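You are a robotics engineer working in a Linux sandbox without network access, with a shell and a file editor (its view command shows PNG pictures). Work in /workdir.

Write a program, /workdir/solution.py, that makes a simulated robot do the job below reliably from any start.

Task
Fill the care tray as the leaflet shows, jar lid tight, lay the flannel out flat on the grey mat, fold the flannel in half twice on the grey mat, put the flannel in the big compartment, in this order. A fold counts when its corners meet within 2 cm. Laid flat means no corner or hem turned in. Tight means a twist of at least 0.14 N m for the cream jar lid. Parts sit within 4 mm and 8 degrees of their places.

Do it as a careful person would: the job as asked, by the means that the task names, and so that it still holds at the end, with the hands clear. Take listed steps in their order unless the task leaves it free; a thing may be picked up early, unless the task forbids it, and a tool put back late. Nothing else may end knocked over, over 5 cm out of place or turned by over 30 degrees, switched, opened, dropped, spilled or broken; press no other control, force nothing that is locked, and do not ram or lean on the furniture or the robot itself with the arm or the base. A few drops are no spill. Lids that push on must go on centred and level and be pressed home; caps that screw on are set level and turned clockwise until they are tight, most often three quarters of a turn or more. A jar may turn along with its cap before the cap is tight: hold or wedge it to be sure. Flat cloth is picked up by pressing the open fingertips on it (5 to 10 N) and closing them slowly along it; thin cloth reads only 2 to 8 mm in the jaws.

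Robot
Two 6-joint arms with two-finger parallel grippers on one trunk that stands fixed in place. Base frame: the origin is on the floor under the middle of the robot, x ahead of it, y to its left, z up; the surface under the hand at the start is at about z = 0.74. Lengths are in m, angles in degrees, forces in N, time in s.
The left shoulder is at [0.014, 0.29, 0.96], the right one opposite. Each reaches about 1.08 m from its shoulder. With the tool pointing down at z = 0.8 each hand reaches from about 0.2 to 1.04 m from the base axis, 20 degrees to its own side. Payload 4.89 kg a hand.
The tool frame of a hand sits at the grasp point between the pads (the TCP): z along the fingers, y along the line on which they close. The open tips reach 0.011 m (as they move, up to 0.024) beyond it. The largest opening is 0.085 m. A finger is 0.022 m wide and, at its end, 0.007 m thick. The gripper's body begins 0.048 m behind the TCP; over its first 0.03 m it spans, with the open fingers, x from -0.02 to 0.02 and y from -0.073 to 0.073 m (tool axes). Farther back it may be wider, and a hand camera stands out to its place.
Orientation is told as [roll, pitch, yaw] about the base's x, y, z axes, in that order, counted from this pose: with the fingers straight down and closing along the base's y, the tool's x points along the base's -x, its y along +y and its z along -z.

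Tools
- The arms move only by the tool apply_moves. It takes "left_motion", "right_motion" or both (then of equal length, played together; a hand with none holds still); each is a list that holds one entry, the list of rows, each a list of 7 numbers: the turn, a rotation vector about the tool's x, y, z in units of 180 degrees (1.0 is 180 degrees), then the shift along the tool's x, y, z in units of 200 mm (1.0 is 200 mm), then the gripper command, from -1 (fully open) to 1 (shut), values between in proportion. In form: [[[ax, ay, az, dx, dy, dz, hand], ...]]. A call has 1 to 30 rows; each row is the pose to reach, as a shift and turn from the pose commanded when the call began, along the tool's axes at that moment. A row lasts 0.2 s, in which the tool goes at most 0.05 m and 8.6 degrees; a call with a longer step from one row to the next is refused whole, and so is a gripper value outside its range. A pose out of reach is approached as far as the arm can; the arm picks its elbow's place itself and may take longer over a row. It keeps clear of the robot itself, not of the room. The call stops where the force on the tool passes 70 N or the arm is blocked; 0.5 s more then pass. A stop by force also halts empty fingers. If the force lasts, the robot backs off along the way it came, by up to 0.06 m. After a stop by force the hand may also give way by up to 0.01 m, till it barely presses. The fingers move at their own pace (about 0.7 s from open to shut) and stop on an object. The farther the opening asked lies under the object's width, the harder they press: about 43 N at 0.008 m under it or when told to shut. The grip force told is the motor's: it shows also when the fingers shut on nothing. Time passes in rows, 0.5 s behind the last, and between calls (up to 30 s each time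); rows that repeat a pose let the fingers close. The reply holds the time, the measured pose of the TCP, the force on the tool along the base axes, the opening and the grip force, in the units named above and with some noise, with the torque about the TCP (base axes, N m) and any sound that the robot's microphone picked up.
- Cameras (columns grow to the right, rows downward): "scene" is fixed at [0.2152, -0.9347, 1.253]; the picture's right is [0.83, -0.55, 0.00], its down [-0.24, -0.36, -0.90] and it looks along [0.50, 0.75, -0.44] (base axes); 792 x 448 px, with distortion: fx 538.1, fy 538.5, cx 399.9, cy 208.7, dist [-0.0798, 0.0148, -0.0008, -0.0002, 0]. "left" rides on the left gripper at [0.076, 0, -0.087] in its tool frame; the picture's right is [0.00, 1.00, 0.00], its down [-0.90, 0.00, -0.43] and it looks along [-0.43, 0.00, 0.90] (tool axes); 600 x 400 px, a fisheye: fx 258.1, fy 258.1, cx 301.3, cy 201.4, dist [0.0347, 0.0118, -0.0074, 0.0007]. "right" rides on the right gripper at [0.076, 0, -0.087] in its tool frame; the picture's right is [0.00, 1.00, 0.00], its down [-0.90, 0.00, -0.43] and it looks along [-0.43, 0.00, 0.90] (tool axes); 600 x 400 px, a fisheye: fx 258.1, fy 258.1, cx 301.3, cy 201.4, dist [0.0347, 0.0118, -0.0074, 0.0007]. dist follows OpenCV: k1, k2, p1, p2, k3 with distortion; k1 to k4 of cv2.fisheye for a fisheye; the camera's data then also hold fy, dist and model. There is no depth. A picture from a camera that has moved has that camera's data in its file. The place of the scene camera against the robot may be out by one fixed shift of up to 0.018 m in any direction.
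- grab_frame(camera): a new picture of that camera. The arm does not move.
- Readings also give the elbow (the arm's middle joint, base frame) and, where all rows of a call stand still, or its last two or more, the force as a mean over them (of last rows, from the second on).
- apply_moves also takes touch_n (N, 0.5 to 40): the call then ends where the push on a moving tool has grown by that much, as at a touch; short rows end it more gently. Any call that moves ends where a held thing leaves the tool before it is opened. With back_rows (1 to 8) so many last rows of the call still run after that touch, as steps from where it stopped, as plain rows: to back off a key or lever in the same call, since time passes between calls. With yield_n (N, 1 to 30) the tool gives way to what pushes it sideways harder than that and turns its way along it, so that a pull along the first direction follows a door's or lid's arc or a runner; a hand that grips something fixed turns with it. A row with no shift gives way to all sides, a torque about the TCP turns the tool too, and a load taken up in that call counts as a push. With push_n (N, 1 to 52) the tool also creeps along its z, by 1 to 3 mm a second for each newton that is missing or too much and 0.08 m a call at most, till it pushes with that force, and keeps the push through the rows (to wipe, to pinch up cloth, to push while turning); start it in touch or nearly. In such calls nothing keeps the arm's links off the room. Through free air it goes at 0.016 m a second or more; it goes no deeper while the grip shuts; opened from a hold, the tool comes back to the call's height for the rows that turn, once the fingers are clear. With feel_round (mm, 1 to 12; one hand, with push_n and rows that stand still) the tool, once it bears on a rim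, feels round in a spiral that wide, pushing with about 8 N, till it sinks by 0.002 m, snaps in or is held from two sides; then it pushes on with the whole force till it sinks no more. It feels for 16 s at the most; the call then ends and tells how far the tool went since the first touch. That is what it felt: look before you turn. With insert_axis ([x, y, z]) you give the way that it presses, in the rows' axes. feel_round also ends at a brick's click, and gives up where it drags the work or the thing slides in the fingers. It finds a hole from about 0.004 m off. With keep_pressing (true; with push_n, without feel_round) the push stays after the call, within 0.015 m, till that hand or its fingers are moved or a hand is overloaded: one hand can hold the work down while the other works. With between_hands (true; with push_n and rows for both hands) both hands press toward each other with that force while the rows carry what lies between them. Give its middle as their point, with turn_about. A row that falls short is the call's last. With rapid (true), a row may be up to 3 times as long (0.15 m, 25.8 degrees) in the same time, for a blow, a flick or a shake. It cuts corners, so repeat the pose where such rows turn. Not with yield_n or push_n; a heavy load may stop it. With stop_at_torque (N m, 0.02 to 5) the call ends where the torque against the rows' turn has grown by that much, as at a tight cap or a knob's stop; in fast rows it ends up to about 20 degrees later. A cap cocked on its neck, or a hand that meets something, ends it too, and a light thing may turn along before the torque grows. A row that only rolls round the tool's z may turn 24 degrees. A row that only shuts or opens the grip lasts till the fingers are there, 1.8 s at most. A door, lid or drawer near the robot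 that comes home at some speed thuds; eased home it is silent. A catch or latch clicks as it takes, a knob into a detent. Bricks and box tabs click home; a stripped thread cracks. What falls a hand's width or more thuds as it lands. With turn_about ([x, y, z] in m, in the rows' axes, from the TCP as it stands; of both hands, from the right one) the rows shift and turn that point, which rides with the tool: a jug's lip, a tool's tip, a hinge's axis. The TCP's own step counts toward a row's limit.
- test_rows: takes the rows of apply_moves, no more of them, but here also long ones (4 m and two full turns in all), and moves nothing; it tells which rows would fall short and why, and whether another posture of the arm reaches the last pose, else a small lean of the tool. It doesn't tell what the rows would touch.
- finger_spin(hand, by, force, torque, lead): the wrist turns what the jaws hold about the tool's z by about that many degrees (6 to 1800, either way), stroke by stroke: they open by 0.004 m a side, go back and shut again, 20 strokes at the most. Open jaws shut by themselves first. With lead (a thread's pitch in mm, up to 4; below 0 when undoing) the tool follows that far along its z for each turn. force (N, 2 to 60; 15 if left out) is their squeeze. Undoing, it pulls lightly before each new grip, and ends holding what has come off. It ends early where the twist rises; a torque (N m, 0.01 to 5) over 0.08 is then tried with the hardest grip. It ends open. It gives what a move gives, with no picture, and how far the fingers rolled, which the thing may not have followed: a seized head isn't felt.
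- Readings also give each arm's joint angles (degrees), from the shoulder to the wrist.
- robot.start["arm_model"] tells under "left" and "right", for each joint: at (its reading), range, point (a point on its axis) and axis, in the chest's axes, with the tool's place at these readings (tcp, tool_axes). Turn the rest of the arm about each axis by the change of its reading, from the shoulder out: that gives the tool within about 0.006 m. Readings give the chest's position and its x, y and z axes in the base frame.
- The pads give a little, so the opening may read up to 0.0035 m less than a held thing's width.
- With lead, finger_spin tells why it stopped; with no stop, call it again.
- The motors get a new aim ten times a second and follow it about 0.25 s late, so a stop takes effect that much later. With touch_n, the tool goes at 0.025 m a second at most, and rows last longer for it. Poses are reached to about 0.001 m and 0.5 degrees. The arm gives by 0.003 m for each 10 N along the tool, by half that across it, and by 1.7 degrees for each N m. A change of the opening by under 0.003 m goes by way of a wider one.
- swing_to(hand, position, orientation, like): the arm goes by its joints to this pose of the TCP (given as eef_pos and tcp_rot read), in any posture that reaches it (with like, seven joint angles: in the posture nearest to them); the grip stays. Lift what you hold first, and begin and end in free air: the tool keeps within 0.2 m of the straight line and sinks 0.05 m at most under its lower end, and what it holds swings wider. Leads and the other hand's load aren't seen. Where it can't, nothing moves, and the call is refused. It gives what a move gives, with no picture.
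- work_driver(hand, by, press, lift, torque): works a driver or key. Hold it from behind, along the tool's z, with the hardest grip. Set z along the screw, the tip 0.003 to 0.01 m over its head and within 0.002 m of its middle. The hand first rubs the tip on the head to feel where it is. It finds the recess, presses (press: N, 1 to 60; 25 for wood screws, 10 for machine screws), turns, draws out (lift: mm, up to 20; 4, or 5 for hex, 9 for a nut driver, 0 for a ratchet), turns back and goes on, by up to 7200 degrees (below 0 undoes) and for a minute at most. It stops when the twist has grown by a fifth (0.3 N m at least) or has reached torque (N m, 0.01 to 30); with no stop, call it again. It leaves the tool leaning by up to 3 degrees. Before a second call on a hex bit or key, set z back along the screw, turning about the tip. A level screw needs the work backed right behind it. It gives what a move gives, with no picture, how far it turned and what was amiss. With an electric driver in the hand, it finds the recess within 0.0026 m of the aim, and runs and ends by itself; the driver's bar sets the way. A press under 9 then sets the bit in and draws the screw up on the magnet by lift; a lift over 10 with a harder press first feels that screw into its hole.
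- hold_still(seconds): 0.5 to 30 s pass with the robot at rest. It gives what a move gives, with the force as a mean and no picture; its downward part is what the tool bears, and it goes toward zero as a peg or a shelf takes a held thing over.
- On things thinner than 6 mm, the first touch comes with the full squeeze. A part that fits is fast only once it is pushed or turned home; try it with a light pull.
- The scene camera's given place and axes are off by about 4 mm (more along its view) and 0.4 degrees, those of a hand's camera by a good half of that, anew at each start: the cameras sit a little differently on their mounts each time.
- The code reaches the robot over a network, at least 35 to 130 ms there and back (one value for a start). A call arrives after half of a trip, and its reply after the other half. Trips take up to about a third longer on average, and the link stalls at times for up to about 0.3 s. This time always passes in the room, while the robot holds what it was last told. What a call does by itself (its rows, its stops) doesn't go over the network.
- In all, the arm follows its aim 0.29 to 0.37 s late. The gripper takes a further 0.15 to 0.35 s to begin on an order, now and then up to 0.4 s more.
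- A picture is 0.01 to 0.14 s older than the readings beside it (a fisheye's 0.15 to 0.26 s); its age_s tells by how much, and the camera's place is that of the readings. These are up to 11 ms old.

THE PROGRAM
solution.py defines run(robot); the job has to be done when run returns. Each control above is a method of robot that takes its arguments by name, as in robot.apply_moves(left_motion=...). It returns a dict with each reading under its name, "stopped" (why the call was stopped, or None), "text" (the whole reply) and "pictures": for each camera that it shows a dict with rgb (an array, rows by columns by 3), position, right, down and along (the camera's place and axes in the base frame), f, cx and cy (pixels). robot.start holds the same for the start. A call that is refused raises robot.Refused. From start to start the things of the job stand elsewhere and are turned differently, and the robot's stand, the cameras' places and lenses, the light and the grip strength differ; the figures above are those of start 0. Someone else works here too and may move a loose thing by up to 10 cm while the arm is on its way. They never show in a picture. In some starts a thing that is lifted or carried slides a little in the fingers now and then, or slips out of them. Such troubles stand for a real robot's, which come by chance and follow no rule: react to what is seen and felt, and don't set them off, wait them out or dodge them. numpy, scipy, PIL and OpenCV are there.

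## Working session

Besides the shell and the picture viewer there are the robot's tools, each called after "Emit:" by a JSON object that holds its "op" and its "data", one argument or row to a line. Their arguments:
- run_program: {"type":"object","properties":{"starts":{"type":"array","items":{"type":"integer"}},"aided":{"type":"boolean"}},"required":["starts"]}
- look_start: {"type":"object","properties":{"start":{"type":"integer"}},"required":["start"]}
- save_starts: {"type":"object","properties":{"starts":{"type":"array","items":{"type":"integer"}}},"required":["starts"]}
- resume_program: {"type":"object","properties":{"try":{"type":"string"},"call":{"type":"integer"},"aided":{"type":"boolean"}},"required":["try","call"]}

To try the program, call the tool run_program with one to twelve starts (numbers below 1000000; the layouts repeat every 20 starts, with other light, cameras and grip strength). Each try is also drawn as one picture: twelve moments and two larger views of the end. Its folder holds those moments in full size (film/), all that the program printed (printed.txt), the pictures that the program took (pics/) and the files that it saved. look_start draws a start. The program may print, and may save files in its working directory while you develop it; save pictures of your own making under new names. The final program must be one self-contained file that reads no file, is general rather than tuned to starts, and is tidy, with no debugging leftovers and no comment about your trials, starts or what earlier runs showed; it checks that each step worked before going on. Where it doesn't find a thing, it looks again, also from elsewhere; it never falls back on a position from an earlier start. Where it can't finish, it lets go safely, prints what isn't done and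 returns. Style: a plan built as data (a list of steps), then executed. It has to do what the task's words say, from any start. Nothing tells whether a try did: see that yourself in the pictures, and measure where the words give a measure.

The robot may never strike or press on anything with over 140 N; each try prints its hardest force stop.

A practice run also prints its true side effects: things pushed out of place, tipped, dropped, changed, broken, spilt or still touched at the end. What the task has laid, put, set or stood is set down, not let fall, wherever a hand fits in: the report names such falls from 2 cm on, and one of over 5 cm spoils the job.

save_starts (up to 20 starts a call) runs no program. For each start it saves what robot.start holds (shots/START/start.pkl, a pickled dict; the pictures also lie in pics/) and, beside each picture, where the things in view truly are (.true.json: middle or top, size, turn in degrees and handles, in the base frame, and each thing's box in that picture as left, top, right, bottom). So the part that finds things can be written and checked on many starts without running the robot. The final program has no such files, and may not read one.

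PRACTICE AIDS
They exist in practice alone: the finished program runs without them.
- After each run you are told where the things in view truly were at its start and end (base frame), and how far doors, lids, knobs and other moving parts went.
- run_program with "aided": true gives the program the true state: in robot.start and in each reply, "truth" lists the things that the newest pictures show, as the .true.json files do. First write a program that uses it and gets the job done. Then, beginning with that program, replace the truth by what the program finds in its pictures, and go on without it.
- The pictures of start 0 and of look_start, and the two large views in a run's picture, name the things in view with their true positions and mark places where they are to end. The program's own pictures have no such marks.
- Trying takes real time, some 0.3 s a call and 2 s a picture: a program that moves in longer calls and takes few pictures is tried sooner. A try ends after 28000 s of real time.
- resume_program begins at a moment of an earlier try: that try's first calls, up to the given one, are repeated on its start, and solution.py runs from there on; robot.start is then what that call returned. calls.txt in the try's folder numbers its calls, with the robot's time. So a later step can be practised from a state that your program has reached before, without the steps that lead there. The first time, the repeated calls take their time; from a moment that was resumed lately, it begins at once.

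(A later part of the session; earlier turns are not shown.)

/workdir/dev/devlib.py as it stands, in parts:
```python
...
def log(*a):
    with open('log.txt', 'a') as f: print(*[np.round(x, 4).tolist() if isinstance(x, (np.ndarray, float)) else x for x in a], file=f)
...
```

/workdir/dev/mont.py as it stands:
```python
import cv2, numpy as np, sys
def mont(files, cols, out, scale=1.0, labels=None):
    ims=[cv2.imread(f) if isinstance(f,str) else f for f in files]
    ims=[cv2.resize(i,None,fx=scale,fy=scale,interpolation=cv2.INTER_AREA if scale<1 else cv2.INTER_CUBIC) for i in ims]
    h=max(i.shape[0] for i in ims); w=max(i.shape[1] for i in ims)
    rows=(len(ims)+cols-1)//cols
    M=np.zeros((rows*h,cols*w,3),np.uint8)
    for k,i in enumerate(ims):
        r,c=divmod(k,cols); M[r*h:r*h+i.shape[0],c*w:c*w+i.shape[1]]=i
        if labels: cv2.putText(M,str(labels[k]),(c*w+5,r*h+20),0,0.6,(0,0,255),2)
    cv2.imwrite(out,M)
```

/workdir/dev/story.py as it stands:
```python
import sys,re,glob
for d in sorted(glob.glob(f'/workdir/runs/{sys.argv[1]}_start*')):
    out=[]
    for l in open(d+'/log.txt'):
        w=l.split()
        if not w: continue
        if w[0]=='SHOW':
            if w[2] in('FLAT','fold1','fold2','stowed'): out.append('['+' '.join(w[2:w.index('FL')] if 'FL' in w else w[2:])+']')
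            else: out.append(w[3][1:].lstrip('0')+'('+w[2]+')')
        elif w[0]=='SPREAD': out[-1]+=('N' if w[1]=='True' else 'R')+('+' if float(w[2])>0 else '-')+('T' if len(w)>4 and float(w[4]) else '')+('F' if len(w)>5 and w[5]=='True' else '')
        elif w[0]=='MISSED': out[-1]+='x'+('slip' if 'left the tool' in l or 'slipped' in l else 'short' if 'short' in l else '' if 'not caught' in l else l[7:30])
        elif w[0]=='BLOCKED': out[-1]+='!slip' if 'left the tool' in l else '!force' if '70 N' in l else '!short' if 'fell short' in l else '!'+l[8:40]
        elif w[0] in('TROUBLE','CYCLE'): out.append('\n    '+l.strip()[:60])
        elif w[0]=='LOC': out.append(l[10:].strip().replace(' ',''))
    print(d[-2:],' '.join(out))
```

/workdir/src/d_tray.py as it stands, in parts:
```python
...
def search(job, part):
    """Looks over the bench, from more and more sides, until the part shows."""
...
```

Emit:
{"op": "run_program", "data": {
  "starts": [87,90,83,94,84,117,108,105,102,99,81,114],
  "aided": true
}}

```text
start 87: the program ran to its end; ended at 376 s after 140 calls; force stops 0; side effects: none; picture: runs/046_start87/film.png
truly, at the start (base frame, m): care tray middle [0.727, -0.146, 0.757], turned 92.0 degrees; black polish tin middle [0.62, -0.344, 0.751], turned -111.0 degrees; brown polish tin middle [0.7, -0.468, 0.751], turned 133.0 degrees; suede block middle [0.858, -0.414, 0.753], turned 148.0 degrees; horsehair brush middle [0.727, -0.334, 0.756], turned -111.0 degrees; shoe cream jar middle [0.792, -0.475, 0.762], turned -89.0 degrees; cream jar lid middle [0.984, -0.24, 0.747], turned 120.0 degrees; flannel middle [0.827, 0.333, 0.757], its own corners [[0.725, 0.353, 0.742], [0.824, 0.304, 0.741], [0.917, 0.271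, 0.741], [0.828, 0.426, 0.744]], 24% lying open; grey mat top [0.778, 0.095, 0.742], turned -90.0 degrees; big compartment top [0.799, -0.144, 0.747], turned 92.0 degrees
truly, at the end (base frame, m): care tray middle [0.673, -0.177, 0.757], turned 91.0 degrees; black polish tin middle [0.62, -0.344, 0.751], turned -111.0 degrees; brown polish tin middle [0.7, -0.468, 0.751], turned 133.0 degrees; suede block middle [0.858, -0.414, 0.753], turned 148.0 degrees; horsehair brush middle [0.727, -0.334, 0.756], turned -111.0 degrees; shoe cream jar middle [0.792, -0.475, 0.762], turned -89.0 degrees; cream jar lid middle [0.984, -0.24, 0.747], turned 120.0 degrees; flannel middle [0.748, -0.181, 0.752], its own corners [[0.697, -0.103, 0.754], [0.695, -0.105, 0.749], [0.688, -0.117, 0.748], [0.694, -0.118, 0.754]], 26% lying open; grey mat top [0.778, 0.095, 0.742], turned -90.0 degrees; big compartment top [0.745, -0.176, 0.747], turned 91.0 degrees; right blue pump middle [0.729, 0.636, 0.781], turned 180.0 degrees; leaflet middle [1.047, 0.12, 0.873], turned -90.0 degrees; left blue pump middle [0.818, 0.636, 0.781], turned 180.0 degrees

start 90: the program ran to its end; ended at 413 s after 151 calls; force stops 0; side effects: none; picture: runs/046_start90/film.png
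truly, at the start (base frame, m): care tray middle [0.682, -0.25, 0.756], turned -91.0 degrees; black polish tin middle [0.652, -0.46, 0.751], turned -117.0 degrees; brown polish tin middle [0.69, -0.56, 0.751], turned 166.0 degrees; suede block middle [0.899, -0.513, 0.753], turned -180.0 degrees; horsehair brush middle [0.393, -0.385, 0.756], turned 15.0 degrees; shoe cream jar middle [0.83, -0.396, 0.762], turned -109.0 degrees; cream jar lid middle [0.777, -0.49, 0.747], turned -97.0 degrees; flannel middle [0.735, 0.324, 0.756], its own corners [[0.634, 0.346, 0.744], [0.722, 0.289, 0.741], [0.829, 0.265, 0.741], [0.745, 0.393, 0.741]], 27% lying open; grey mat top [0.728, 0.045, 0.742], turned -90.0 degrees; big compartment top [0.61, -0.249, 0.746], turned -91.0 degrees; leaflet middle [0.991, 0.06, 0.873], turned -89.0 degrees; heel block middle [0.617, -0.653, 0.754], turned -90.0 degrees; heel trim middle [0.701, -0.653, 0.756], turned -90.0 degrees; drying sachet middle [0.856, 0.475, 0.748], turned -90.0 degrees; heel lift middle [0.785, -0.653, 0.752], turned -90.0 degrees
truly, at the end (base frame, m): care tray middle [0.682, -0.25, 0.756], turned -91.0 degrees; black polish tin middle [0.652, -0.46, 0.751], turned -117.0 degrees; brown polish tin middle [0.69, -0.56, 0.751], turned 166.0 degrees; suede block middle [0.899, -0.513, 0.753], turned -180.0 degrees; horsehair brush middle [0.393, -0.385, 0.756], turned 15.0 degrees; shoe cream jar middle [0.83, -0.396, 0.762], turned -109.0 degrees; cream jar lid middle [0.777, -0.49, 0.747], turned -97.0 degrees; flannel middle [0.696, 0.043, 0.745], its own corners [[0.595, -0.064, 0.749], [0.577, 0.168, 0.743], [0.828, 0.173, 0.743], [0.812, -0.077, 0.752]], 90% lying open; grey mat top [0.728, 0.045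, 0.742], turned -90.0 degrees; big compartment top [0.61, -0.249, 0.746], turned -91.0 degrees; right blue pump middle [0.679, 0.586, 0.781], turned 180.0 degrees; heel block middle [0.617, -0.653, 0.754], turned -90.0 degrees; left blue pump middle [0.768, 0.586, 0.781], turned 180.0 degrees; heel trim middle [0.701, -0.653, 0.756], turned -90.0 degrees; steel shank middle [0.667, -0.731, 0.772], turned -90.0 degrees

start 83: the program ran to its end; ended at 442 s after 165 calls; force stops 0; side effects: none; picture: runs/046_start83/film.png
truly, at the start (base frame, m): care tray middle [0.682, -0.304, 0.756], turned -89.0 degrees; black polish tin middle [0.433, -0.412, 0.751], turned 48.0 degrees; brown polish tin middle [0.594, -0.578, 0.751], turned -95.0 degrees; suede block middle [0.701, -0.591, 0.753], turned 53.0 degrees; horsehair brush middle [0.735, -0.507, 0.756], turned -15.0 degrees; shoe cream jar middle [0.985, -0.354, 0.762], turned 102.0 degrees; cream jar lid middle [0.845, -0.573, 0.747], turned -156.0 degrees; flannel middle [0.737, 0.224, 0.757], its own corners [[0.638, 0.228, 0.744], [0.723, 0.189, 0.741], [0.832, 0.16, 0.743], [0.72, 0.274, 0.741]], 25% lying open; grey mat top [0.728, -0.005, 0.742], turned -90.0 degrees; big compartment top [0.61, -0.305, 0.746], turned -89.0 degrees; leaflet middle [0.992, 0.0, 0.873], turned -92.0 degrees; heel block middle [0.617, -0.703, 0.754], turned -90.0 degrees
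truly, at the end (base frame, m): care tray middle [0.682, -0.304, 0.756], turned -89.0 degrees; black polish tin middle [0.433, -0.412, 0.751], turned 48.0 degrees; brown polish tin middle [0.594, -0.578, 0.751], turned -95.0 degrees; suede block middle [0.701, -0.591, 0.753], turned 53.0 degrees; horsehair brush middle [0.735, -0.507, 0.756], turned -15.0 degrees; shoe cream jar middle [0.985, -0.354, 0.762], turned 102.0 degrees; cream jar lid middle [0.845, -0.573, 0.747], turned -156.0 degrees; flannel middle [0.709, 0.002, 0.745], its own corners [[0.832, -0.129, 0.743], [0.841, 0.131, 0.745], [0.574, 0.133, 0.743], [0.589, -0.122, 0.743]], 93% lying open; grey mat top [0.728, -0.005, 0.742], turned -90.0 degrees; big compartment top [0.61, -0.305, 0.746], turned -89.0 degrees; right blue pump middle [0.679, 0.537, 0.781], turned -180.0 degrees; heel block middle [0.617, -0.703, 0.754], turned -90.0 degrees; left blue pump middle [0.768, 0.537, 0.781], turned -180.0 degrees; heel trim middle [0.701, -0.703, 0.756], turned -90.0 degrees; steel shank middle [0.668, -0.781, 0.772], turned -90.0 degrees

start 94: the program ran to its end; ended at 420 s after 163 calls; force stops 0; side effects: none; picture: runs/046_start94/film.png
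truly, at the start (base frame, m): care tray middle [0.73, -0.163, 0.756], turned -90.0 degrees; black polish tin middle [0.513, -0.265, 0.751], turned -98.0 degrees; brown polish tin middle [0.512, -0.367, 0.751], turned -177.0 degrees; suede block middle [0.683, -0.38, 0.753], turned 38.0 degrees; horsehair brush middle [0.782, -0.412, 0.756], turned 45.0 degrees; shoe cream jar middle [0.606, -0.4, 0.762], turned 75.0 degrees; cream jar lid middle [0.875, -0.317, 0.747], turned -125.0 degrees; flannel middle [0.715, 0.414, 0.756], its own corners [[0.634, 0.448, 0.749], [0.708, 0.386, 0.741], [0.797, 0.343, 0.741], [0.729, 0.5, 0.741]], 24% lying open; grey mat top [0.728, 0.145, 0.742], turned -90.0 degrees; big compartment top [0.658, -0.163, 0.746], turned -90.0 degrees; heel block middle [0.617, -0.553, 0.754], turned -90.0 degrees; heel trim middle [0.701, -0.553, 0.756], turned -90.0 degrees
truly, at the end (base frame, m): care tray middle [0.73, -0.163, 0.756], turned -90.0 degrees; black polish tin middle [0.513, -0.265, 0.751], turned -98.0 degrees; brown polish tin middle [0.512, -0.367, 0.751], turned -177.0 degrees; suede block middle [0.683, -0.38, 0.753], turned 38.0 degrees; horsehair brush middle [0.782, -0.412, 0.756], turned 45.0 degrees; shoe cream jar middle [0.606, -0.4, 0.762], turned 75.0 degrees; cream jar lid middle [0.875, -0.317, 0.747], turned -125.0 degrees; flannel middle [0.723, 0.131, 0.745], its own corners [[0.581, 0.146, 0.743], [0.836, 0.223, 0.743], [0.82, 0.239, 0.751], [0.573, 0.143, 0.746]], 52% lying open; grey mat top [0.728, 0.145, 0.742], turned -90.0 degrees; big compartment top [0.658, -0.163, 0.746], turned -90.0 degrees; right blue pump middle [0.679, 0.686, 0.781], turned 180.0 degrees; heel block middle [0.617, -0.553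, 0.754], turned -90.0 degrees; left blue pump middle [0.768, 0.686, 0.781], turned 180.0 degrees; heel trim middle [0.701, -0.553, 0.756], turned -90.0 degrees; steel shank middle [0.667, -0.631, 0.772], turned -90.0 degrees

start 84: the program ran to its end; ended at 173 s after 73 calls; force stops 0; side effects: none; picture: runs/046_start84/film.png
truly, at the start (base frame, m): care tray middle [0.743, -0.176, 0.756], turned -90.0 degrees; black polish tin middle [0.415, -0.23, 0.751], turned -91.0 degrees; brown polish tin middle [0.913, -0.408, 0.751], turned -96.0 degrees; suede block middle [0.819, -0.429, 0.753], turned -97.0 degrees; horsehair brush middle [0.484, -0.439, 0.756], turned -147.0 degrees; shoe cream jar middle [0.661, -0.383, 0.762], turned 11.0 degrees; cream jar lid middle [0.861, -0.339, 0.747], turned -174.0 degrees; flannel middle [0.73, 0.397, 0.753], its own corners [[0.619, 0.367, 0.747], [0.734, 0.355, 0.741], [0.838, 0.38, 0.741], [0.737, 0.518, 0.741]], 30% lying open; grey mat top [0.728, 0.145, 0.742], turned -90.0 degrees; big compartment top [0.671, -0.177, 0.746], turned -90.0 degrees; heel trim middle [0.701, -0.553, 0.756], turned -90.0 degrees; heel block middle [0.617, -0.553, 0.754], turned -90.0 degrees; heel lift middle [0.785, -0.553, 0.752], turned -90.0 degrees; leaflet middle [0.99, 0.155, 0.873], turned -89.0 degrees; heel tip middle [0.869, -0.553, 0.758], turned -90.0 degrees; steel shank middle [0.667, -0.631, 0.772], turned -90.0 degrees
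truly, at the end (base frame, m): care tray middle [0.743, -0.176, 0.756], turned -90.0 degrees; black polish tin middle [0.415, -0.23, 0.751], turned -91.0 degrees; brown polish tin middle [0.913, -0.408, 0.751], turned -96.0 degrees; suede block middle [0.819, -0.429, 0.753], turned -97.0 degrees; horsehair brush middle [0.484, -0.439, 0.756], turned -147.0 degrees; shoe cream jar middle [0.661, -0.383, 0.762], turned 11.0 degrees; cream jar lid middle [0.861, -0.339, 0.747], turned -174.0 degrees; flannel middle [0.722, 0.131, 0.745], its own corners [[0.575, 0.143, 0.744], [0.578, 0.147, 0.744], [0.828, 0.234, 0.751], [0.828, 0.231, 0.743]], 50% lying open; grey mat top [0.728, 0.145, 0.742], turned -90.0 degrees; big compartment top [0.671, -0.177, 0.746], turned -90.0 degrees; right blue pump middle [0.679, 0.686, 0.781], turned 180.0 degrees; heel block middle [0.617, -0.553, 0.754], turned -90.0 degrees; left blue pump middle [0.768, 0.686, 0.781], turned 180.0 degrees; heel trim middle [0.701, -0.553, 0.756], turned -90.0 degrees; steel shank middle [0.667, -0.631, 0.772], turned -90.0 degrees

start 117: the program ran to its end; ended at 387 s after 150 calls; force stops 0; side effects: none; picture: runs/046_start117/film.png
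truly, at the start (base frame, m): care tray middle [0.701, 0.006, 0.758], turned 175.0 degrees; black polish tin middle [0.612, -0.349, 0.751], turned -10.0 degrees; brown polish tin middle [0.807, -0.255, 0.751], turned 176.0 degrees; suede block middle [0.765, -0.329, 0.753], turned 70.0 degrees; horsehair brush middle [0.593, -0.244, 0.756], turned -5.0 degrees; shoe cream jar middle [0.893, -0.307, 0.762], turned -48.0 degrees; cream jar lid middle [0.511, -0.347, 0.747], turned 59.0 degrees; flannel middle [0.65, 0.443, 0.754], its own corners [[0.525, 0.414, 0.742], [0.632, 0.402, 0.741], [0.764, 0.395, 0.741], [0.617, 0.529, 0.743]], 33% lying open; grey mat top [0.678, 0.195, 0.742], turned -90.0 degrees; big compartment top [0.707, 0.078, 0.749], turned 175.0 degrees; leaflet middle [0.946, 0.214, 0.873], turned -88.0 degrees
truly, at the end (base frame, m): care tray middle [0.69, -0.171, 0.756], turned 172.0 degrees; black polish tin middle [0.605, -0.39, 0.752], turned -17.0 degrees; brown polish tin middle [0.807, -0.255, 0.751], turned 176.0 degrees; suede block middle [0.76, -0.361, 0.753], turned 86.0 degrees; horsehair brush middle [0.588, -0.343, 0.756], turned -8.0 degrees; shoe cream jar middle [0.893, -0.307, 0.762], turned -48.0 degrees; cream jar lid middle [0.511, -0.347, 0.747], turned 59.0 degrees; flannel middle [0.708, -0.104, 0.752], its own corners [[0.661, -0.022, 0.747], [0.667, -0.037, 0.751], [0.64, -0.046, 0.757], [0.652, -0.039, 0.76]], 28% lying open; grey mat top [0.678, 0.195, 0.742], turned -90.0 degrees; big compartment top [0.7, -0.1, 0.746], turned 172.0 degrees; right blue pump middle [0.629, 0.736, 0.781], turned 180.0 degrees; left blue pump middle [0.718, 0.736, 0.781], turned 180.0 degrees; leaflet middle [0.946, 0.214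, 0.873], turned -88.0 degrees; pulp toe form middle [0.806, 0.716, 0.755], turned -180.0 degrees; drying sachet middle [0.806, 0.625, 0.748], turned -90.0 degrees; heel lift middle [0.735, -0.503, 0.752], turned -90.0 degrees

start 108: the program ran to its end; ended at 395 s after 149 calls; force stops 0; side effects: none; picture: runs/046_start108/film.png
truly, at the start (base frame, m): care tray middle [0.648, -0.155, 0.756], turned -90.0 degrees; black polish tin middle [0.351, -0.261, 0.751], turned 175.0 degrees; brown polish tin middle [0.476, -0.451, 0.751], turned 13.0 degrees; suede block middle [0.907, -0.282, 0.753], turned -49.0 degrees; horsehair brush middle [0.481, -0.357, 0.756], turned -178.0 degrees; shoe cream jar middle [0.652, -0.329, 0.762], turned 5.0 degrees; cream jar lid middle [0.625, -0.42, 0.747], turned 41.0 degrees; flannel middle [0.603, 0.386, 0.759], its own corners [[0.502, 0.413, 0.741], [0.597, 0.354, 0.741], [0.683, 0.308, 0.743], [0.634, 0.463, 0.741]], 26% lying open; grey mat top [0.628, 0.145, 0.742], turned -90.0 degrees; big compartment top [0.576, -0.155, 0.746], turned -90.0 degrees; heel trim middle [0.601, -0.553, 0.756], turned -90.0 degrees; leaflet middle [0.897, 0.17, 0.873], turned -90.0 degrees; heel block middle [0.517, -0.553, 0.754], turned -90.0 degrees; heel lift middle [0.685, -0.553, 0.752], turned -90.0 degrees; heel tip middle [0.769, -0.553, 0.758], turned -90.0 degrees; steel shank middle [0.568, -0.631, 0.772], turned -90.0 degrees
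truly, at the end (base frame, m): care tray middle [0.648, -0.155, 0.756], turned -90.0 degrees; black polish tin middle [0.351, -0.261, 0.751], turned 175.0 degrees; brown polish tin middle [0.476, -0.451, 0.751], turned 13.0 degrees; suede block middle [0.907, -0.282, 0.753], turned -49.0 degrees; horsehair brush middle [0.481, -0.357, 0.756], turned -178.0 degrees; shoe cream jar middle [0.652, -0.329, 0.762], turned 5.0 degrees; cream jar lid middle [0.625, -0.42, 0.747], turned 41.0 degrees; flannel middle [0.612, 0.147, 0.745], its own corners [[0.476, 0.019, 0.745], [0.721, 0.026, 0.748], [0.751, 0.272, 0.745], [0.486, 0.284, 0.743]], 94% lying open; grey mat top [0.628, 0.145, 0.742], turned -90.0 degrees; big compartment top [0.576, -0.155, 0.746], turned -90.0 degrees; right blue pump middle [0.579, 0.687, 0.781], turned -180.0 degrees; left blue pump middle [0.668, 0.687, 0.781], turned -180.0 degrees; heel block middle [0.517, -0.553, 0.754], turned -90.0 degrees; heel trim middle [0.601, -0.553, 0.756], turned -90.0 degrees; pulp toe form middle [0.756, 0.666, 0.755], turned -180.0 degrees; drying sachet middle [0.756, 0.575, 0.748], turned -90.0 degrees

start 105: the program ran to its end; ended at 501 s after 189 calls; force stops 0; side effects: none; picture: runs/046_start105/film.png
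truly, at the start (base frame, m): care tray middle [0.674, -0.254, 0.756], turned -99.0 degrees; black polish tin middle [0.961, -0.513, 0.751], turned -45.0 degrees; brown polish tin middle [0.74, -0.529, 0.751], turned -77.0 degrees; suede block middle [0.894, -0.427, 0.753], turned -27.0 degrees; horsehair brush middle [0.758, -0.426, 0.756], turned -171.0 degrees; shoe cream jar middle [0.956, -0.366, 0.762], turned -9.0 degrees; cream jar lid middle [0.631, -0.463, 0.747], turned -158.0 degrees; flannel middle [0.797, 0.316, 0.754], its own corners [[0.697, 0.268, 0.741], [0.805, 0.264, 0.741], [0.912, 0.301, 0.741], [0.788, 0.404, 0.743]], 33% lying open; grey mat top [0.778, 0.045, 0.742], turned -90.0 degrees; big compartment top [0.603, -0.242, 0.746], turned -99.0 degrees
truly, at the end (base frame, m): care tray middle [0.674, -0.254, 0.756], turned -99.0 degrees; black polish tin middle [0.961, -0.513, 0.751], turned -45.0 degrees; brown polish tin middle [0.74, -0.529, 0.751], turned -77.0 degrees; suede block middle [0.894, -0.427, 0.753], turned -27.0 degrees; horsehair brush middle [0.758, -0.426, 0.756], turned -171.0 degrees; shoe cream jar middle [0.956, -0.366, 0.762], turned -9.0 degrees; cream jar lid middle [0.631, -0.463, 0.747], turned -158.0 degrees; flannel middle [0.756, 0.048, 0.745], its own corners [[0.89, 0.176, 0.743], [0.625, 0.175, 0.743], [0.622, -0.062, 0.743], [0.864, -0.078, 0.743]], 89% lying open; grey mat top [0.778, 0.045, 0.742], turned -90.0 degrees; big compartment top [0.603, -0.242, 0.746], turned -99.0 degrees; right blue pump middle [0.729, 0.586, 0.781], turned 180.0 degrees; heel block middle [0.667, -0.653, 0.754], turned -90.0 degrees; left blue pump middle [0.818, 0.586, 0.781], turned 180.0 degrees; heel trim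 middle [0.751, -0.653, 0.756], turned -90.0 degrees

start 102: the program ran to its end; ended at 299 s after 114 calls; force stops 0; side effects: none; picture: runs/046_start102/film.png
truly, at the start (base frame, m): care tray middle [0.617, -0.1, 0.758], turned 161.0 degrees; black polish tin middle [0.573, -0.376, 0.751], turned 146.0 degrees; brown polish tin middle [0.845, -0.252, 0.751], turned 104.0 degrees; suede block middle [0.763, -0.36, 0.753], turned 151.0 degrees; horsehair brush middle [0.439, -0.371, 0.756], turned 132.0 degrees; shoe cream jar middle [0.775, -0.455, 0.762], turned -128.0 degrees; cream jar lid middle [0.693, -0.52, 0.747], turned 81.0 degrees; flannel middle [0.685, 0.362, 0.759], its own corners [[0.592, 0.398, 0.741], [0.68, 0.335, 0.741], [0.771, 0.292, 0.741], [0.693, 0.435, 0.741]], 23% lying open; grey mat top [0.678, 0.095, 0.742], turned -90.0 degrees; big compartment top [0.64, -0.032, 0.748], turned 161.0 degrees; heel trim middle [0.651, -0.603, 0.756], turned -90.0 degrees; heel lift middle [0.735, -0.603, 0.752], turned -90.0 degrees; heel block middle [0.567, -0.603, 0.754], turned -90.0 degrees
truly, at the end (base frame, m): care tray middle [0.608, -0.283, 0.756], turned 159.0 degrees; black polish tin middle [0.548, -0.469, 0.752], turned 114.0 degrees; brown polish tin middle [0.845, -0.252, 0.751], turned 104.0 degrees; suede block middle [0.763, -0.36, 0.753], turned 151.0 degrees; horsehair brush middle [0.428, -0.384, 0.756], turned 116.0 degrees; shoe cream jar middle [0.775, -0.455, 0.762], turned -128.0 degrees; cream jar lid middle [0.693, -0.52, 0.747], turned 81.0 degrees; flannel middle [0.648, -0.187, 0.762], its own corners [[0.617, -0.127, 0.75], [0.599, -0.14, 0.751], [0.686, -0.084, 0.765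], [0.69, -0.096, 0.748]], 26% lying open; grey mat top [0.678, 0.095, 0.742], turned -90.0 degrees; big compartment top [0.634, -0.216, 0.746], turned 159.0 degrees; right blue pump middle [0.629, 0.637, 0.781], turned -180.0 degrees; left blue pump middle [0.718, 0.637, 0.781], turned -180.0 degrees; heel trim middle [0.651, -0.603, 0.756], turned -90.0 degrees; pulp toe form middle [0.806, 0.616, 0.755], turned -180.0 degrees; drying sachet middle [0.806, 0.525, 0.748], turned -90.0 degrees; heel lift middle [0.735, -0.603, 0.752], turned -90.0 degrees

start 99: the program ran to its end; ended at 391 s after 159 calls; force stops 0; side effects: none; picture: runs/046_start99/film.png
truly, at the start (base frame, m): care tray middle [0.648, -0.22, 0.756], turned -84.0 degrees; black polish tin middle [0.695, -0.469, 0.751], turned -169.0 degrees; brown polish tin middle [0.421, -0.46, 0.751], turned -69.0 degrees; suede block middle [0.526, -0.427, 0.753], turned 24.0 degrees; horsehair brush middle [0.658, -0.374, 0.756], turned -9.0 degrees; shoe cream jar middle [0.979, -0.403, 0.762], turned 26.0 degrees; cream jar lid middle [0.909, -0.298, 0.747], turned 6.0 degrees; flannel middle [0.725, 0.369, 0.761], its own corners [[0.63, 0.385, 0.742], [0.717, 0.334, 0.741], [0.833, 0.337, 0.741], [0.717, 0.443, 0.741]], 24% lying open; grey mat top [0.678, 0.095, 0.742], turned -90.0 degrees; big compartment top [0.577, -0.227, 0.746], turned -84.0 degrees; leaflet middle [0.947, 0.12, 0.873], turned -90.0 degrees; heel block middle [0.567, -0.603, 0.754], turned -90.0 degrees
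truly, at the end (base frame, m): care tray middle [0.648, -0.22, 0.756], turned -84.0 degrees; black polish tin middle [0.695, -0.469, 0.751], turned -169.0 degrees; brown polish tin middle [0.421, -0.46, 0.751], turned -69.0 degrees; suede block middle [0.526, -0.427, 0.753], turned 24.0 degrees; horsehair brush middle [0.658, -0.374, 0.756], turned -9.0 degrees; shoe cream jar middle [0.979, -0.403, 0.762], turned 26.0 degrees; cream jar lid middle [0.909, -0.298, 0.747], turned 6.0 degrees; flannel middle [0.673, 0.118, 0.746], its own corners [[0.767, 0.199, 0.745], [0.566, 0.258, 0.743], [0.529, -0.002, 0.743], [0.792, -0.019, 0.744]], 89% lying open; grey mat top [0.678, 0.095, 0.742], turned -90.0 degrees; big compartment top [0.577, -0.227, 0.746], turned -84.0 degrees; right blue pump middle [0.629, 0.637, 0.781], turned -180.0 degrees; heel block middle [0.567, -0.603, 0.754], turned -90.0 degrees; left blue pump middle [0.718, 0.637, 0.781], turned -180.0 degrees; heel trim middle [0.651, -0.603, 0.756], turned -90.0 degrees; steel shank middle [0.618, -0.681, 0.772], turned -90.0 degrees; pulp toe form middle [0.806, 0.616, 0.755], turned -180.0 degrees

start 81: the program ran to its end; ended at 420 s after 149 calls; force stops 0; side effects: none; picture: runs/046_start81/film.png
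truly, at the start (base frame, m): care tray middle [0.606, -0.196, 0.756], turned -88.0 degrees; black polish tin middle [0.585, -0.341, 0.751], turned -90.0 degrees; brown polish tin middle [0.746, -0.432, 0.751], turned 10.0 degrees; suede block middle [0.607, -0.442, 0.753], turned -165.0 degrees; horsehair brush middle [0.704, -0.35, 0.756], turned -16.0 degrees; shoe cream jar middle [0.825, -0.324, 0.762], turned 128.0 degrees; cream jar lid middle [0.521, -0.509, 0.747], turned -135.0 degrees; flannel middle [0.676, 0.332, 0.758], its own corners [[0.576, 0.344, 0.741], [0.675, 0.302, 0.741], [0.76, 0.264, 0.744], [0.683, 0.407, 0.741]], 25% lying open; grey mat top [0.678, 0.095, 0.742], turned -90.0 degrees; big compartment top [0.534, -0.199, 0.746], turned -88.0 degrees; leaflet middle [0.947, 0.12, 0.873], turned -90.0 degrees; heel trim middle [0.651, -0.603, 0.756], turned -90.0 degrees; heel lift middle [0.735, -0.603, 0.752], turned -90.0 degrees; heel block middle [0.567, -0.603, 0.754], turned -90.0 degrees; heel tip middle [0.819, -0.603, 0.758], turned -90.0 degrees; steel shank middle [0.618, -0.681, 0.772], turned -90.0 degrees
truly, at the end (base frame, m): care tray middle [0.606, -0.196, 0.756], turned -88.0 degrees; black polish tin middle [0.585, -0.341, 0.751], turned -90.0 degrees; brown polish tin middle [0.746, -0.432, 0.751], turned 10.0 degrees; suede block middle [0.607, -0.442, 0.753], turned -165.0 degrees; horsehair brush middle [0.704, -0.35, 0.756], turned -16.0 degrees; shoe cream jar middle [0.825, -0.324, 0.762], turned 128.0 degrees; cream jar lid middle [0.521, -0.509, 0.747], turned -135.0 degrees; flannel middle [0.637, 0.104, 0.746], its own corners [[0.548, 0.209, 0.743], [0.754, 0.231, 0.743], [0.76, -0.026, 0.748],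 [0.515, -0.02, 0.746]], 87% lying open; grey mat top [0.678, 0.095, 0.742], turned -90.0 degrees; big compartment top [0.534, -0.199, 0.746], turned -88.0 degrees; right blue pump middle [0.629, 0.637, 0.781], turned -180.0 degrees; heel block middle [0.567, -0.603, 0.754], turned -90.0 degrees; left blue pump middle [0.718, 0.637, 0.781], turned -180.0 degrees; heel trim middle [0.651, -0.603, 0.756], turned -90.0 degrees; steel shank middle [0.618, -0.681, 0.772], turned -90.0 degrees; pulp toe form middle [0.806, 0.616, 0.755], turned -180.0 degrees

start 114: the program ran to its end; ended at 235 s after 90 calls; force stops 0; side effects: none; picture: runs/046_start114/film.png
truly, at the start (base frame, m): care tray middle [0.73, -0.163, 0.756], turned -90.0 degrees; black polish tin middle [0.513, -0.265, 0.751], turned -98.0 degrees; brown polish tin middle [0.512, -0.367, 0.751], turned -177.0 degrees; suede block middle [0.683, -0.38, 0.753], turned 38.0 degrees; horsehair brush middle [0.782, -0.412, 0.756], turned 45.0 degrees; shoe cream jar middle [0.606, -0.4, 0.762], turned 75.0 degrees; cream jar lid middle [0.875, -0.317, 0.747], turned -125.0 degrees; flannel middle [0.715, 0.414, 0.756], its own corners [[0.634, 0.448, 0.749], [0.708, 0.386, 0.741], [0.797, 0.343, 0.741], [0.729, 0.5, 0.741]], 24% lying open; grey mat top [0.728, 0.145, 0.742], turned -90.0 degrees; big compartment top [0.658, -0.163, 0.746], turned -90.0 degrees; heel block middle [0.617, -0.553, 0.754], turned -90.0 degrees; heel trim middle [0.701, -0.553, 0.756], turned -90.0 degrees; heel lift middle [0.785, -0.553, 0.752], turned -90.0 degrees
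truly, at the end (base frame, m): care tray middle [0.73, -0.163, 0.756], turned -90.0 degrees; black polish tin middle [0.513, -0.265, 0.751], turned -98.0 degrees; brown polish tin middle [0.512, -0.367, 0.751], turned -177.0 degrees; suede block middle [0.683, -0.38, 0.753], turned 38.0 degrees; horsehair brush middle [0.782, -0.412, 0.756], turned 45.0 degrees; shoe cream jar middle [0.606, -0.4, 0.762], turned 75.0 degrees; cream jar lid middle [0.875, -0.317, 0.747], turned -125.0 degrees; flannel middle [0.721, 0.132, 0.745], its own corners [[0.575, 0.145, 0.745], [0.822, 0.235, 0.752], [0.824, 0.233, 0.746], [0.577, 0.142, 0.744]], 50% lying open; grey mat top [0.728, 0.145, 0.742], turned -90.0 degrees; big compartment top [0.658, -0.163, 0.746], turned -90.0 degrees; right blue pump middle [0.679, 0.686, 0.781], turned 180.0 degrees; heel block middle [0.617, -0.553, 0.754], turned -90.0 degrees; left blue pump middle [0.768, 0.686, 0.781], turned 180.0 degrees; heel trim middle [0.701, -0.553, 0.756], turned -90.0 degrees; steel shank middle [0.667, -0.631, 0.772], turned -90.0 degrees
```

```bash
cd /workdir; python3 dev/story.py 046
```

```text
02 
    CYCLE 0.016 .23(inf) .39(4.4)R+ .67(0.8)N- [FLAT s1.02 o0.97] [[-134,3,1],[130,-1,3],[134,-3,-1],[-130,1,-1]][267.0,132.0] [fold1 s0.53 o0.50 gap 4 6] [[-6,5,-5],[3,-10,5],[3,3,0],[-1,3,-1]][137.0,134.0] [fold2 s0.27 o0.26 gap 20] [[-6,4,-3],[3,-7,4],[4,2,0],[-1,2,-1]][136.0,134.0] [fold2 s0.27 o0.26 gap 15] [[-27,21,-4],[-47,32,-3],[42,-22,11],[33,-31,-6]][201.0,117.0] [stowed s0.33 o0.26 gap 104]
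05 
    CYCLE 0.032 .34(15.0) .41(3.5)R+ .52(0.9)R+ .88(1.0)x .85(4.0)x .81(5.2)N+ .91(0.9)N-T 1.03(0.4)N- .96(2.0)N+ .99(iron23,4,7,20) 1.01(iron2,3,3,12) 1.02(iron3,4,4,13r) 1.02(iron4,3,4,9) 1.02(0.7)N- 
    TROUBLE the flannel does not lie flat
08 
    CYCLE 0.016 .27(inf) .44(3.5)x .44(7.1)R+ .88(2.8)x .85(5.0)N+ .90(4.5)N- .97(2.5)x .96(5.0)N+ .97(4.5)N- .95(1.5)N+T 1.00(2.9)N- 
    TROUBLE the flannel does not lie flat
14 
    CYCLE 0.016 .25(inf) .39(7.2)R+ .69(1.5)N- .98(2.5)N+ [FLAT s1.02 o0.97] 
    TROUBLE the left hand fell short
17 
    CYCLE 0.032 .35(inf) .34(6.0)R+ .37(2.8)R+ .84(1.7)N- .99(iron1,3,1,3) .99(1.1)N+ [FLAT s1.02 o0.97] [[-137,0,-1],[-128,1,2],[135,0,0],[130,0,-2]][268.0,131.0] [fold1 s0.53 o0.50 gap 5 10] [[12,0,-7],[-8,-16,-1],[1,7,6],[-5,9,0]][137.0,136.0] [fold2 s0.27 o0.26 gap 26] [[14,-1,-3],[-9,-16,0],[0,7,4],[-5,9,0]][137.0,136.0] [fold2 s0.27 o0.26 gap 27] [[15,-3,-7],[1,-12,-3],[-13,13,3],[-4,2,6]][142.0,147.0] [stowed s0.31 o0.28 gap 33]
81 
    CYCLE 0.032 .26(inf) .40(2.5)R+ .68(4.6)N- .93(3.1)N+ .88(5.7)N+ .94(4.7)N- .89(5.1)xshort .43(4.6)R+ .65(4.5)R+ .83(4.5)N- 
    TROUBLE the flannel does not lie flat
83 
    CYCLE 0.032 .25(inf) .41(6.1)R+ .51(2.6)R+ .80(3.0)N- .98(iron16,9,5,5) .96(1.3)N+ .98(3.1)N- .98(1.4)N+ 1.03(iron9,3,1,2) 1.04(iron9r,3,1,4) 1.03(iron9,2,2,3) 1.04(1.7)N- 
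    TROUBLE the flannel does not lie flat
84 
    CYCLE 0.016 .32(5.2)R+ .99(1.0)N- 1.04(iron0,3,12,3) [FLAT s1.05 o0.99] 
    TROUBLE the left hand fell short
87 
    CYCLE 0.032 .25(inf) .32(5.2)R+ .61(3.4)R+ .90(0.9)N- 1.03(iron9,2,4,6) [FLAT s1.04 o0.97] [[136,-3,0],[-133,2,-2],[-132,1,3],[129,0,1]][267.0,133.0] [fold1 s0.53 o0.51 gap 5 7] [[10,-3,1],[8,-3,-3],[-13,8,-3],[-5,-2,3]][141.0,138.0] [fold2 s0.29 o0.26 gap 25] [[10,-2,0],[8,-3,-2],[-13,7,-2],[-5,-3,3]][141.0,138.0] [fold2 s0.29 o0.26 gap 25] [[8,-2,3],[6,-1,-2],[-7,5,-3],[-7,-2,3]][137.0,142.0] [stowed s0.29 o0.26 gap 17]
90 
    CYCLE 0.016 .28(inf) .35(6.3)R+ .32(5.8)R+ .71(2.2)R+ .99(3.7)N- .94(3.6)N+ .96(2.8)N- .96(4.3)N+T 1.00(1.6)x .99(4.3)N- 
    TROUBLE the flannel does not lie flat
94 
    CYCLE 0.016 .25(inf) .41(5.0)R+ .51(2.2)R+ .89(2.1)N- .97(2.4)N+ .97(4.9)N- .95(2.0)N+ 1.00(iron10,20,17,3) 1.03(iron1,13,16r,2) 1.03(iron0,5,7,3) [FLAT s1.04 o0.98] 
    TROUBLE the left hand fell short
99 
    CYCLE 0.032 .25(inf) .36(2.1)R+ .59(1.0)N- .99(iron3,4,15,7) .98(iron3,1,14r,4) .97(3.3)N+ .95(0.6)N- .99(iron5,2,6,3) .99(iron6,4,9r,4) .99(iron2,3,9,4) .99(1.5)N+ 
    TROUBLE the flannel does not lie flat
```

```bash
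cd /workdir; cat dev/pick.py; python3 dev/pick.py 046 8 0.6 108:1-8 90:2-9 81:1-8 105:2-9 94:2-9; grep -B6 -A2 "TROUBLE" runs/046_start84/log.txt | cut -c1-220
```

```text
import sys, glob; sys.path.insert(0,'/workdir/dev')
from mont import *
# usage: pick.py RUN cols scale s:a-b s:c ...
run=sys.argv[1]; ims=[]; lab=[]
for it in sys.argv[4:]:
    s,r=it.split(':'); r=[int(x) for x in r.split('-')]
    for k in range(r[0],r[-1]+1):
        f=f'/workdir/runs/{run}_start{s}/c{k:02d}.png'
        if glob.glob(f): ims.append(f); lab.append(f'{s}:{k}')
mont(ims,int(sys.argv[2]),'/workdir/view/a.png',float(sys.argv[3]),lab)
#67 apply t=159  l [0.7782, 0.3203, 0.9081] [-0.3, 0.0, -159.7] F[0.3, 0.0, -0.3] w0.0025 r [0.558, 0.2401, 0.9077] [-0.1, 0.5, 20.4] F[-0.1, 0.0, -0.8] w0.0024
HANG 0.0025 0.0024
#68 apply t=163  l [0.8557, 0.1051, 0.7696] [-19.8, -0.2, -159.6] F[0.1, -0.2, 0.8] w0.0025 r [0.6339, 0.0268, 0.7698] [20.2, -0.2, 20.1] F[0.8, -0.4, -0.1] w0.0024
#69 apply t=165  l [0.8609, 0.0925, 0.7708] [-19.6, 0.0, -159.6] F[0.3, -1.2, 1.0] w0.0304 r [0.6392, 0.0122, 0.7707] [20.3, -0.1, 20.1] F[-0.5, 1.2, 1.8] w0.0298
#70 apply t=166  l [0.8598, 0.0913, 0.7779] [-19.6, 0.0, -159.6] F[0.5, 0.5, 1.1] w0.0304 r [0.6413, 0.0035, 0.7938] [20.2, -0.2, 20.1] F[-0.2, -1.1, -0.4] w0.0303 left hand out of reach, approached as far as the arm can
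#71 apply t=167  l [0.8602, 0.0899, 0.7819] [-19.4, 0.2, -159.7] F[-0.4, 0.8, 0.0] w0.0304 r [0.6426, 0.0041, 0.7938] [20.2, -0.1, 20.1] F[-0.6, 0.5, 0.1] w0.0303 left hand out of reach, approached as far as the arm can:
TROUBLE the left hand fell short
#72 apply t=168  l [0.8603, 0.09, 0.7817] [-19.4, 0.2, -159.7] F[0.1, -0.2, -0.1] w0.0304 r [0.6426, 0.004, 0.7938] [20.2, -0.1, 20.1] F[-0.1, 0.0, 0.0] w0.0303
#73 apply t=173  l [0.4793, 0.6242, 1.0209] [-0.1, 0.1, -0.3] F[0.7, -1.0, -0.7] w0.0304 r [0.4811, -0.3361, 1.0201] [0.0, -0.2, 0.1] F[-0.1, 0.1, -0.2] w0.0303
```

View /workdir/view/a.png

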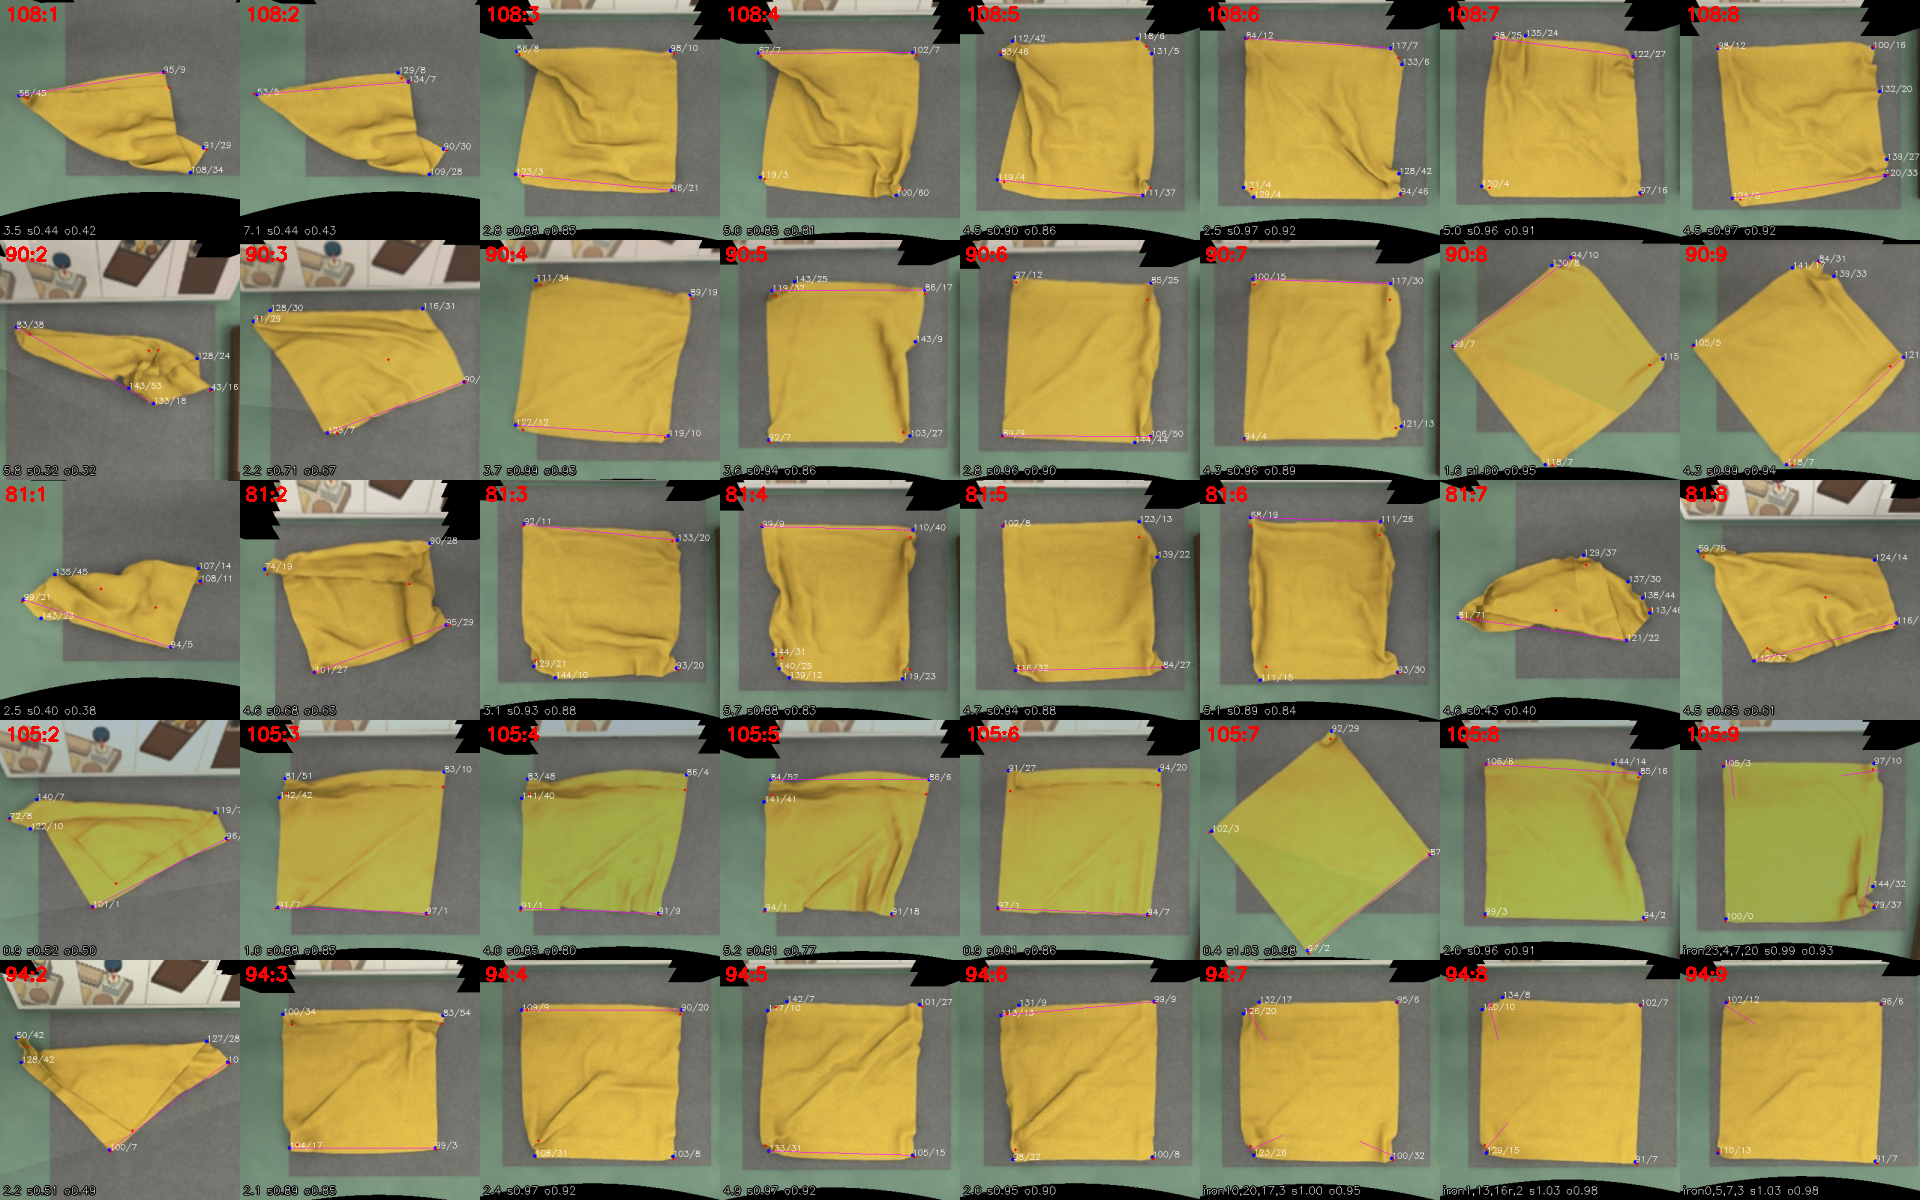

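```bash
cd /workdir
python3 - <<'EOF'
import glob,re
for d in sorted(glob.glob('/workdir/runs/03[2-9]_*')+glob.glob('/workdir/runs/04*')):
    try: L=open(d+'/log.txt').read().split('\n')
    except: continue
    for i,l in enumerate(L):
        if l.startswith('SHOW') and 'stowed' in l:
            j=i
            ws=[]
            while j>0 and not (L[j].startswith('SHOW') and 'fold2' in L[j]):
                j-=1
                m=re.search(r' r \[.*w(\d\.\d+)',L[j])
                if m and float(m.group(1))<0.016: ws.append(round(float(m.group(1))*1e3,1))
            g0=re.search(r'gap (\d+)',L[j]); 
            print(d[14:], g0 and g0.group(1),'->',re.search(r'gap (\d+)',l).group(1), ws[::-1])
EOF
grep -h -B3 "MISSED" runs/046_start10[58]/log.txt runs/046_start90/log.txt| grep -v "^--" | cut -c1-250 | grep -A1 push_n
python3 dev/pick.py 046 6 0.8 102:3-7 117:6-10 87:5-9
```

```text
032_start80 20 -> 28 [4.9, 4.4, 4.4]
032_start81 11 -> 16 [3.0, 3.0, 3.0]
032_start82 12 -> 26 [15.9, 15.9, 3.6, 3.3, 3.3]
032_start82 34 -> 24 [15.2, 15.4, 3.4, 3.3, 3.3]
032_start86 17 -> 18 [3.7, 3.7, 3.7]
032_start86 27 -> 34 [4.7, 4.0, 4.0]
032_start88 12 -> 20 [3.2, 3.2, 3.2]
032_start88 23 -> 27 [10.2, 3.9, 3.9]
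032_start93 19 -> 13 [3.9, 3.9, 3.9]
032_start94 33 -> 37 [3.8, 3.8, 3.8]
032_start99 19 -> 44 [15.8, 2.7, 2.4, 2.4]
033_start65 11 -> 13 [3.8, 3.8, 3.8]
034_start106 31 -> 118 [6.0, 2.0, 2.0]
034_start117 27 -> 32 [6.4, 2.4, 2.4]
034_start119 17 -> 192 [2.5, 2.1, 2.1]
038_start110 16 -> 22 [3.2, 3.2, 3.2]
039_start110 50 -> 41 [6.1, 3.3, 3.3]
040_start110 12 -> 15 [3.8, 2.8, 2.8]
046_start102 15 -> 104 [8.1, 7.7, 7.7]
046_start117 27 -> 33 [3.9, 3.6, 3.6]
046_start87 25 -> 17 [3.3, 3.3, 3.3]
#68 apply t=174 {'push_n': 8} l [0.6718, 0.2019, 0.7673] [0.0, -0.1, -2.4] F[0.6, 0.9, 5.3] w0.0000 r [0.6638, 0.0278, 0.7675] [0.0, 0.0, -2.3] F[-0.4, -4.4, 6.0] w0.0025
MISSED the flannel was not caught
--
#76 apply t=195 {'push_n': 8} l [0.6696, 0.2008, 0.7674] [0.1, -0.3, -2.1] F[0.8, 5.7, 9.0] w0.0000 r [0.664, 0.045, 0.7678] [-0.2, 0.1, -2.2] F[0.1, -4.0, 6.4] w0.0035
MISSED the flannel was not caught
--
#42 apply t=94 {'push_n': 8} l [0.5927, 0.3818, 0.7653] [0.4, -0.1, -80.7] F[-0.5, -1.9, 8.1] w0.0024 r [0.6228, 0.1671, 0.768] [-0.1, -0.3, 99.0] F[-2.6, -1.1, 7.6] w0.0000
MISSED the flannel was not caught
--
#62 apply t=158 {'push_n': 8} l [0.5283, 0.2964, 0.7678] [0.0, 0.0, -6.2] F[-0.6, -0.9, 1.2] w0.0000 r [0.5175, 0.1111, 0.7685] [-0.6, 0.2, -6.1] F[-2.5, -4.8, 8.4] w0.0027
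MISSED the flannel was not caught
--
#94 apply t=246 {'push_n': 8} l [0.7294, 0.2381, 0.7674] [0.2, -0.1, -4.0] F[1.4, 5.1, 8.5] w0.0023 r [0.7157, 0.0581, 0.7672] [-0.2, -0.2, -4.2] F[-0.5, -3.0, 6.0] w0.0000
MISSED the flannel was not caught
--
#134 apply t=369 {'push_n': 8} l [0.7181, 0.2254, 0.7669] [0.4, 0.4, 36.7] F[-5.7, 3.4, 9.6] w0.0000 r [0.8228, 0.0797, 0.768] [-0.5, -0.4, 37.1] F[3.5, -4.8, 7.8] w0.0043
MISSED the flannel was not caught
```

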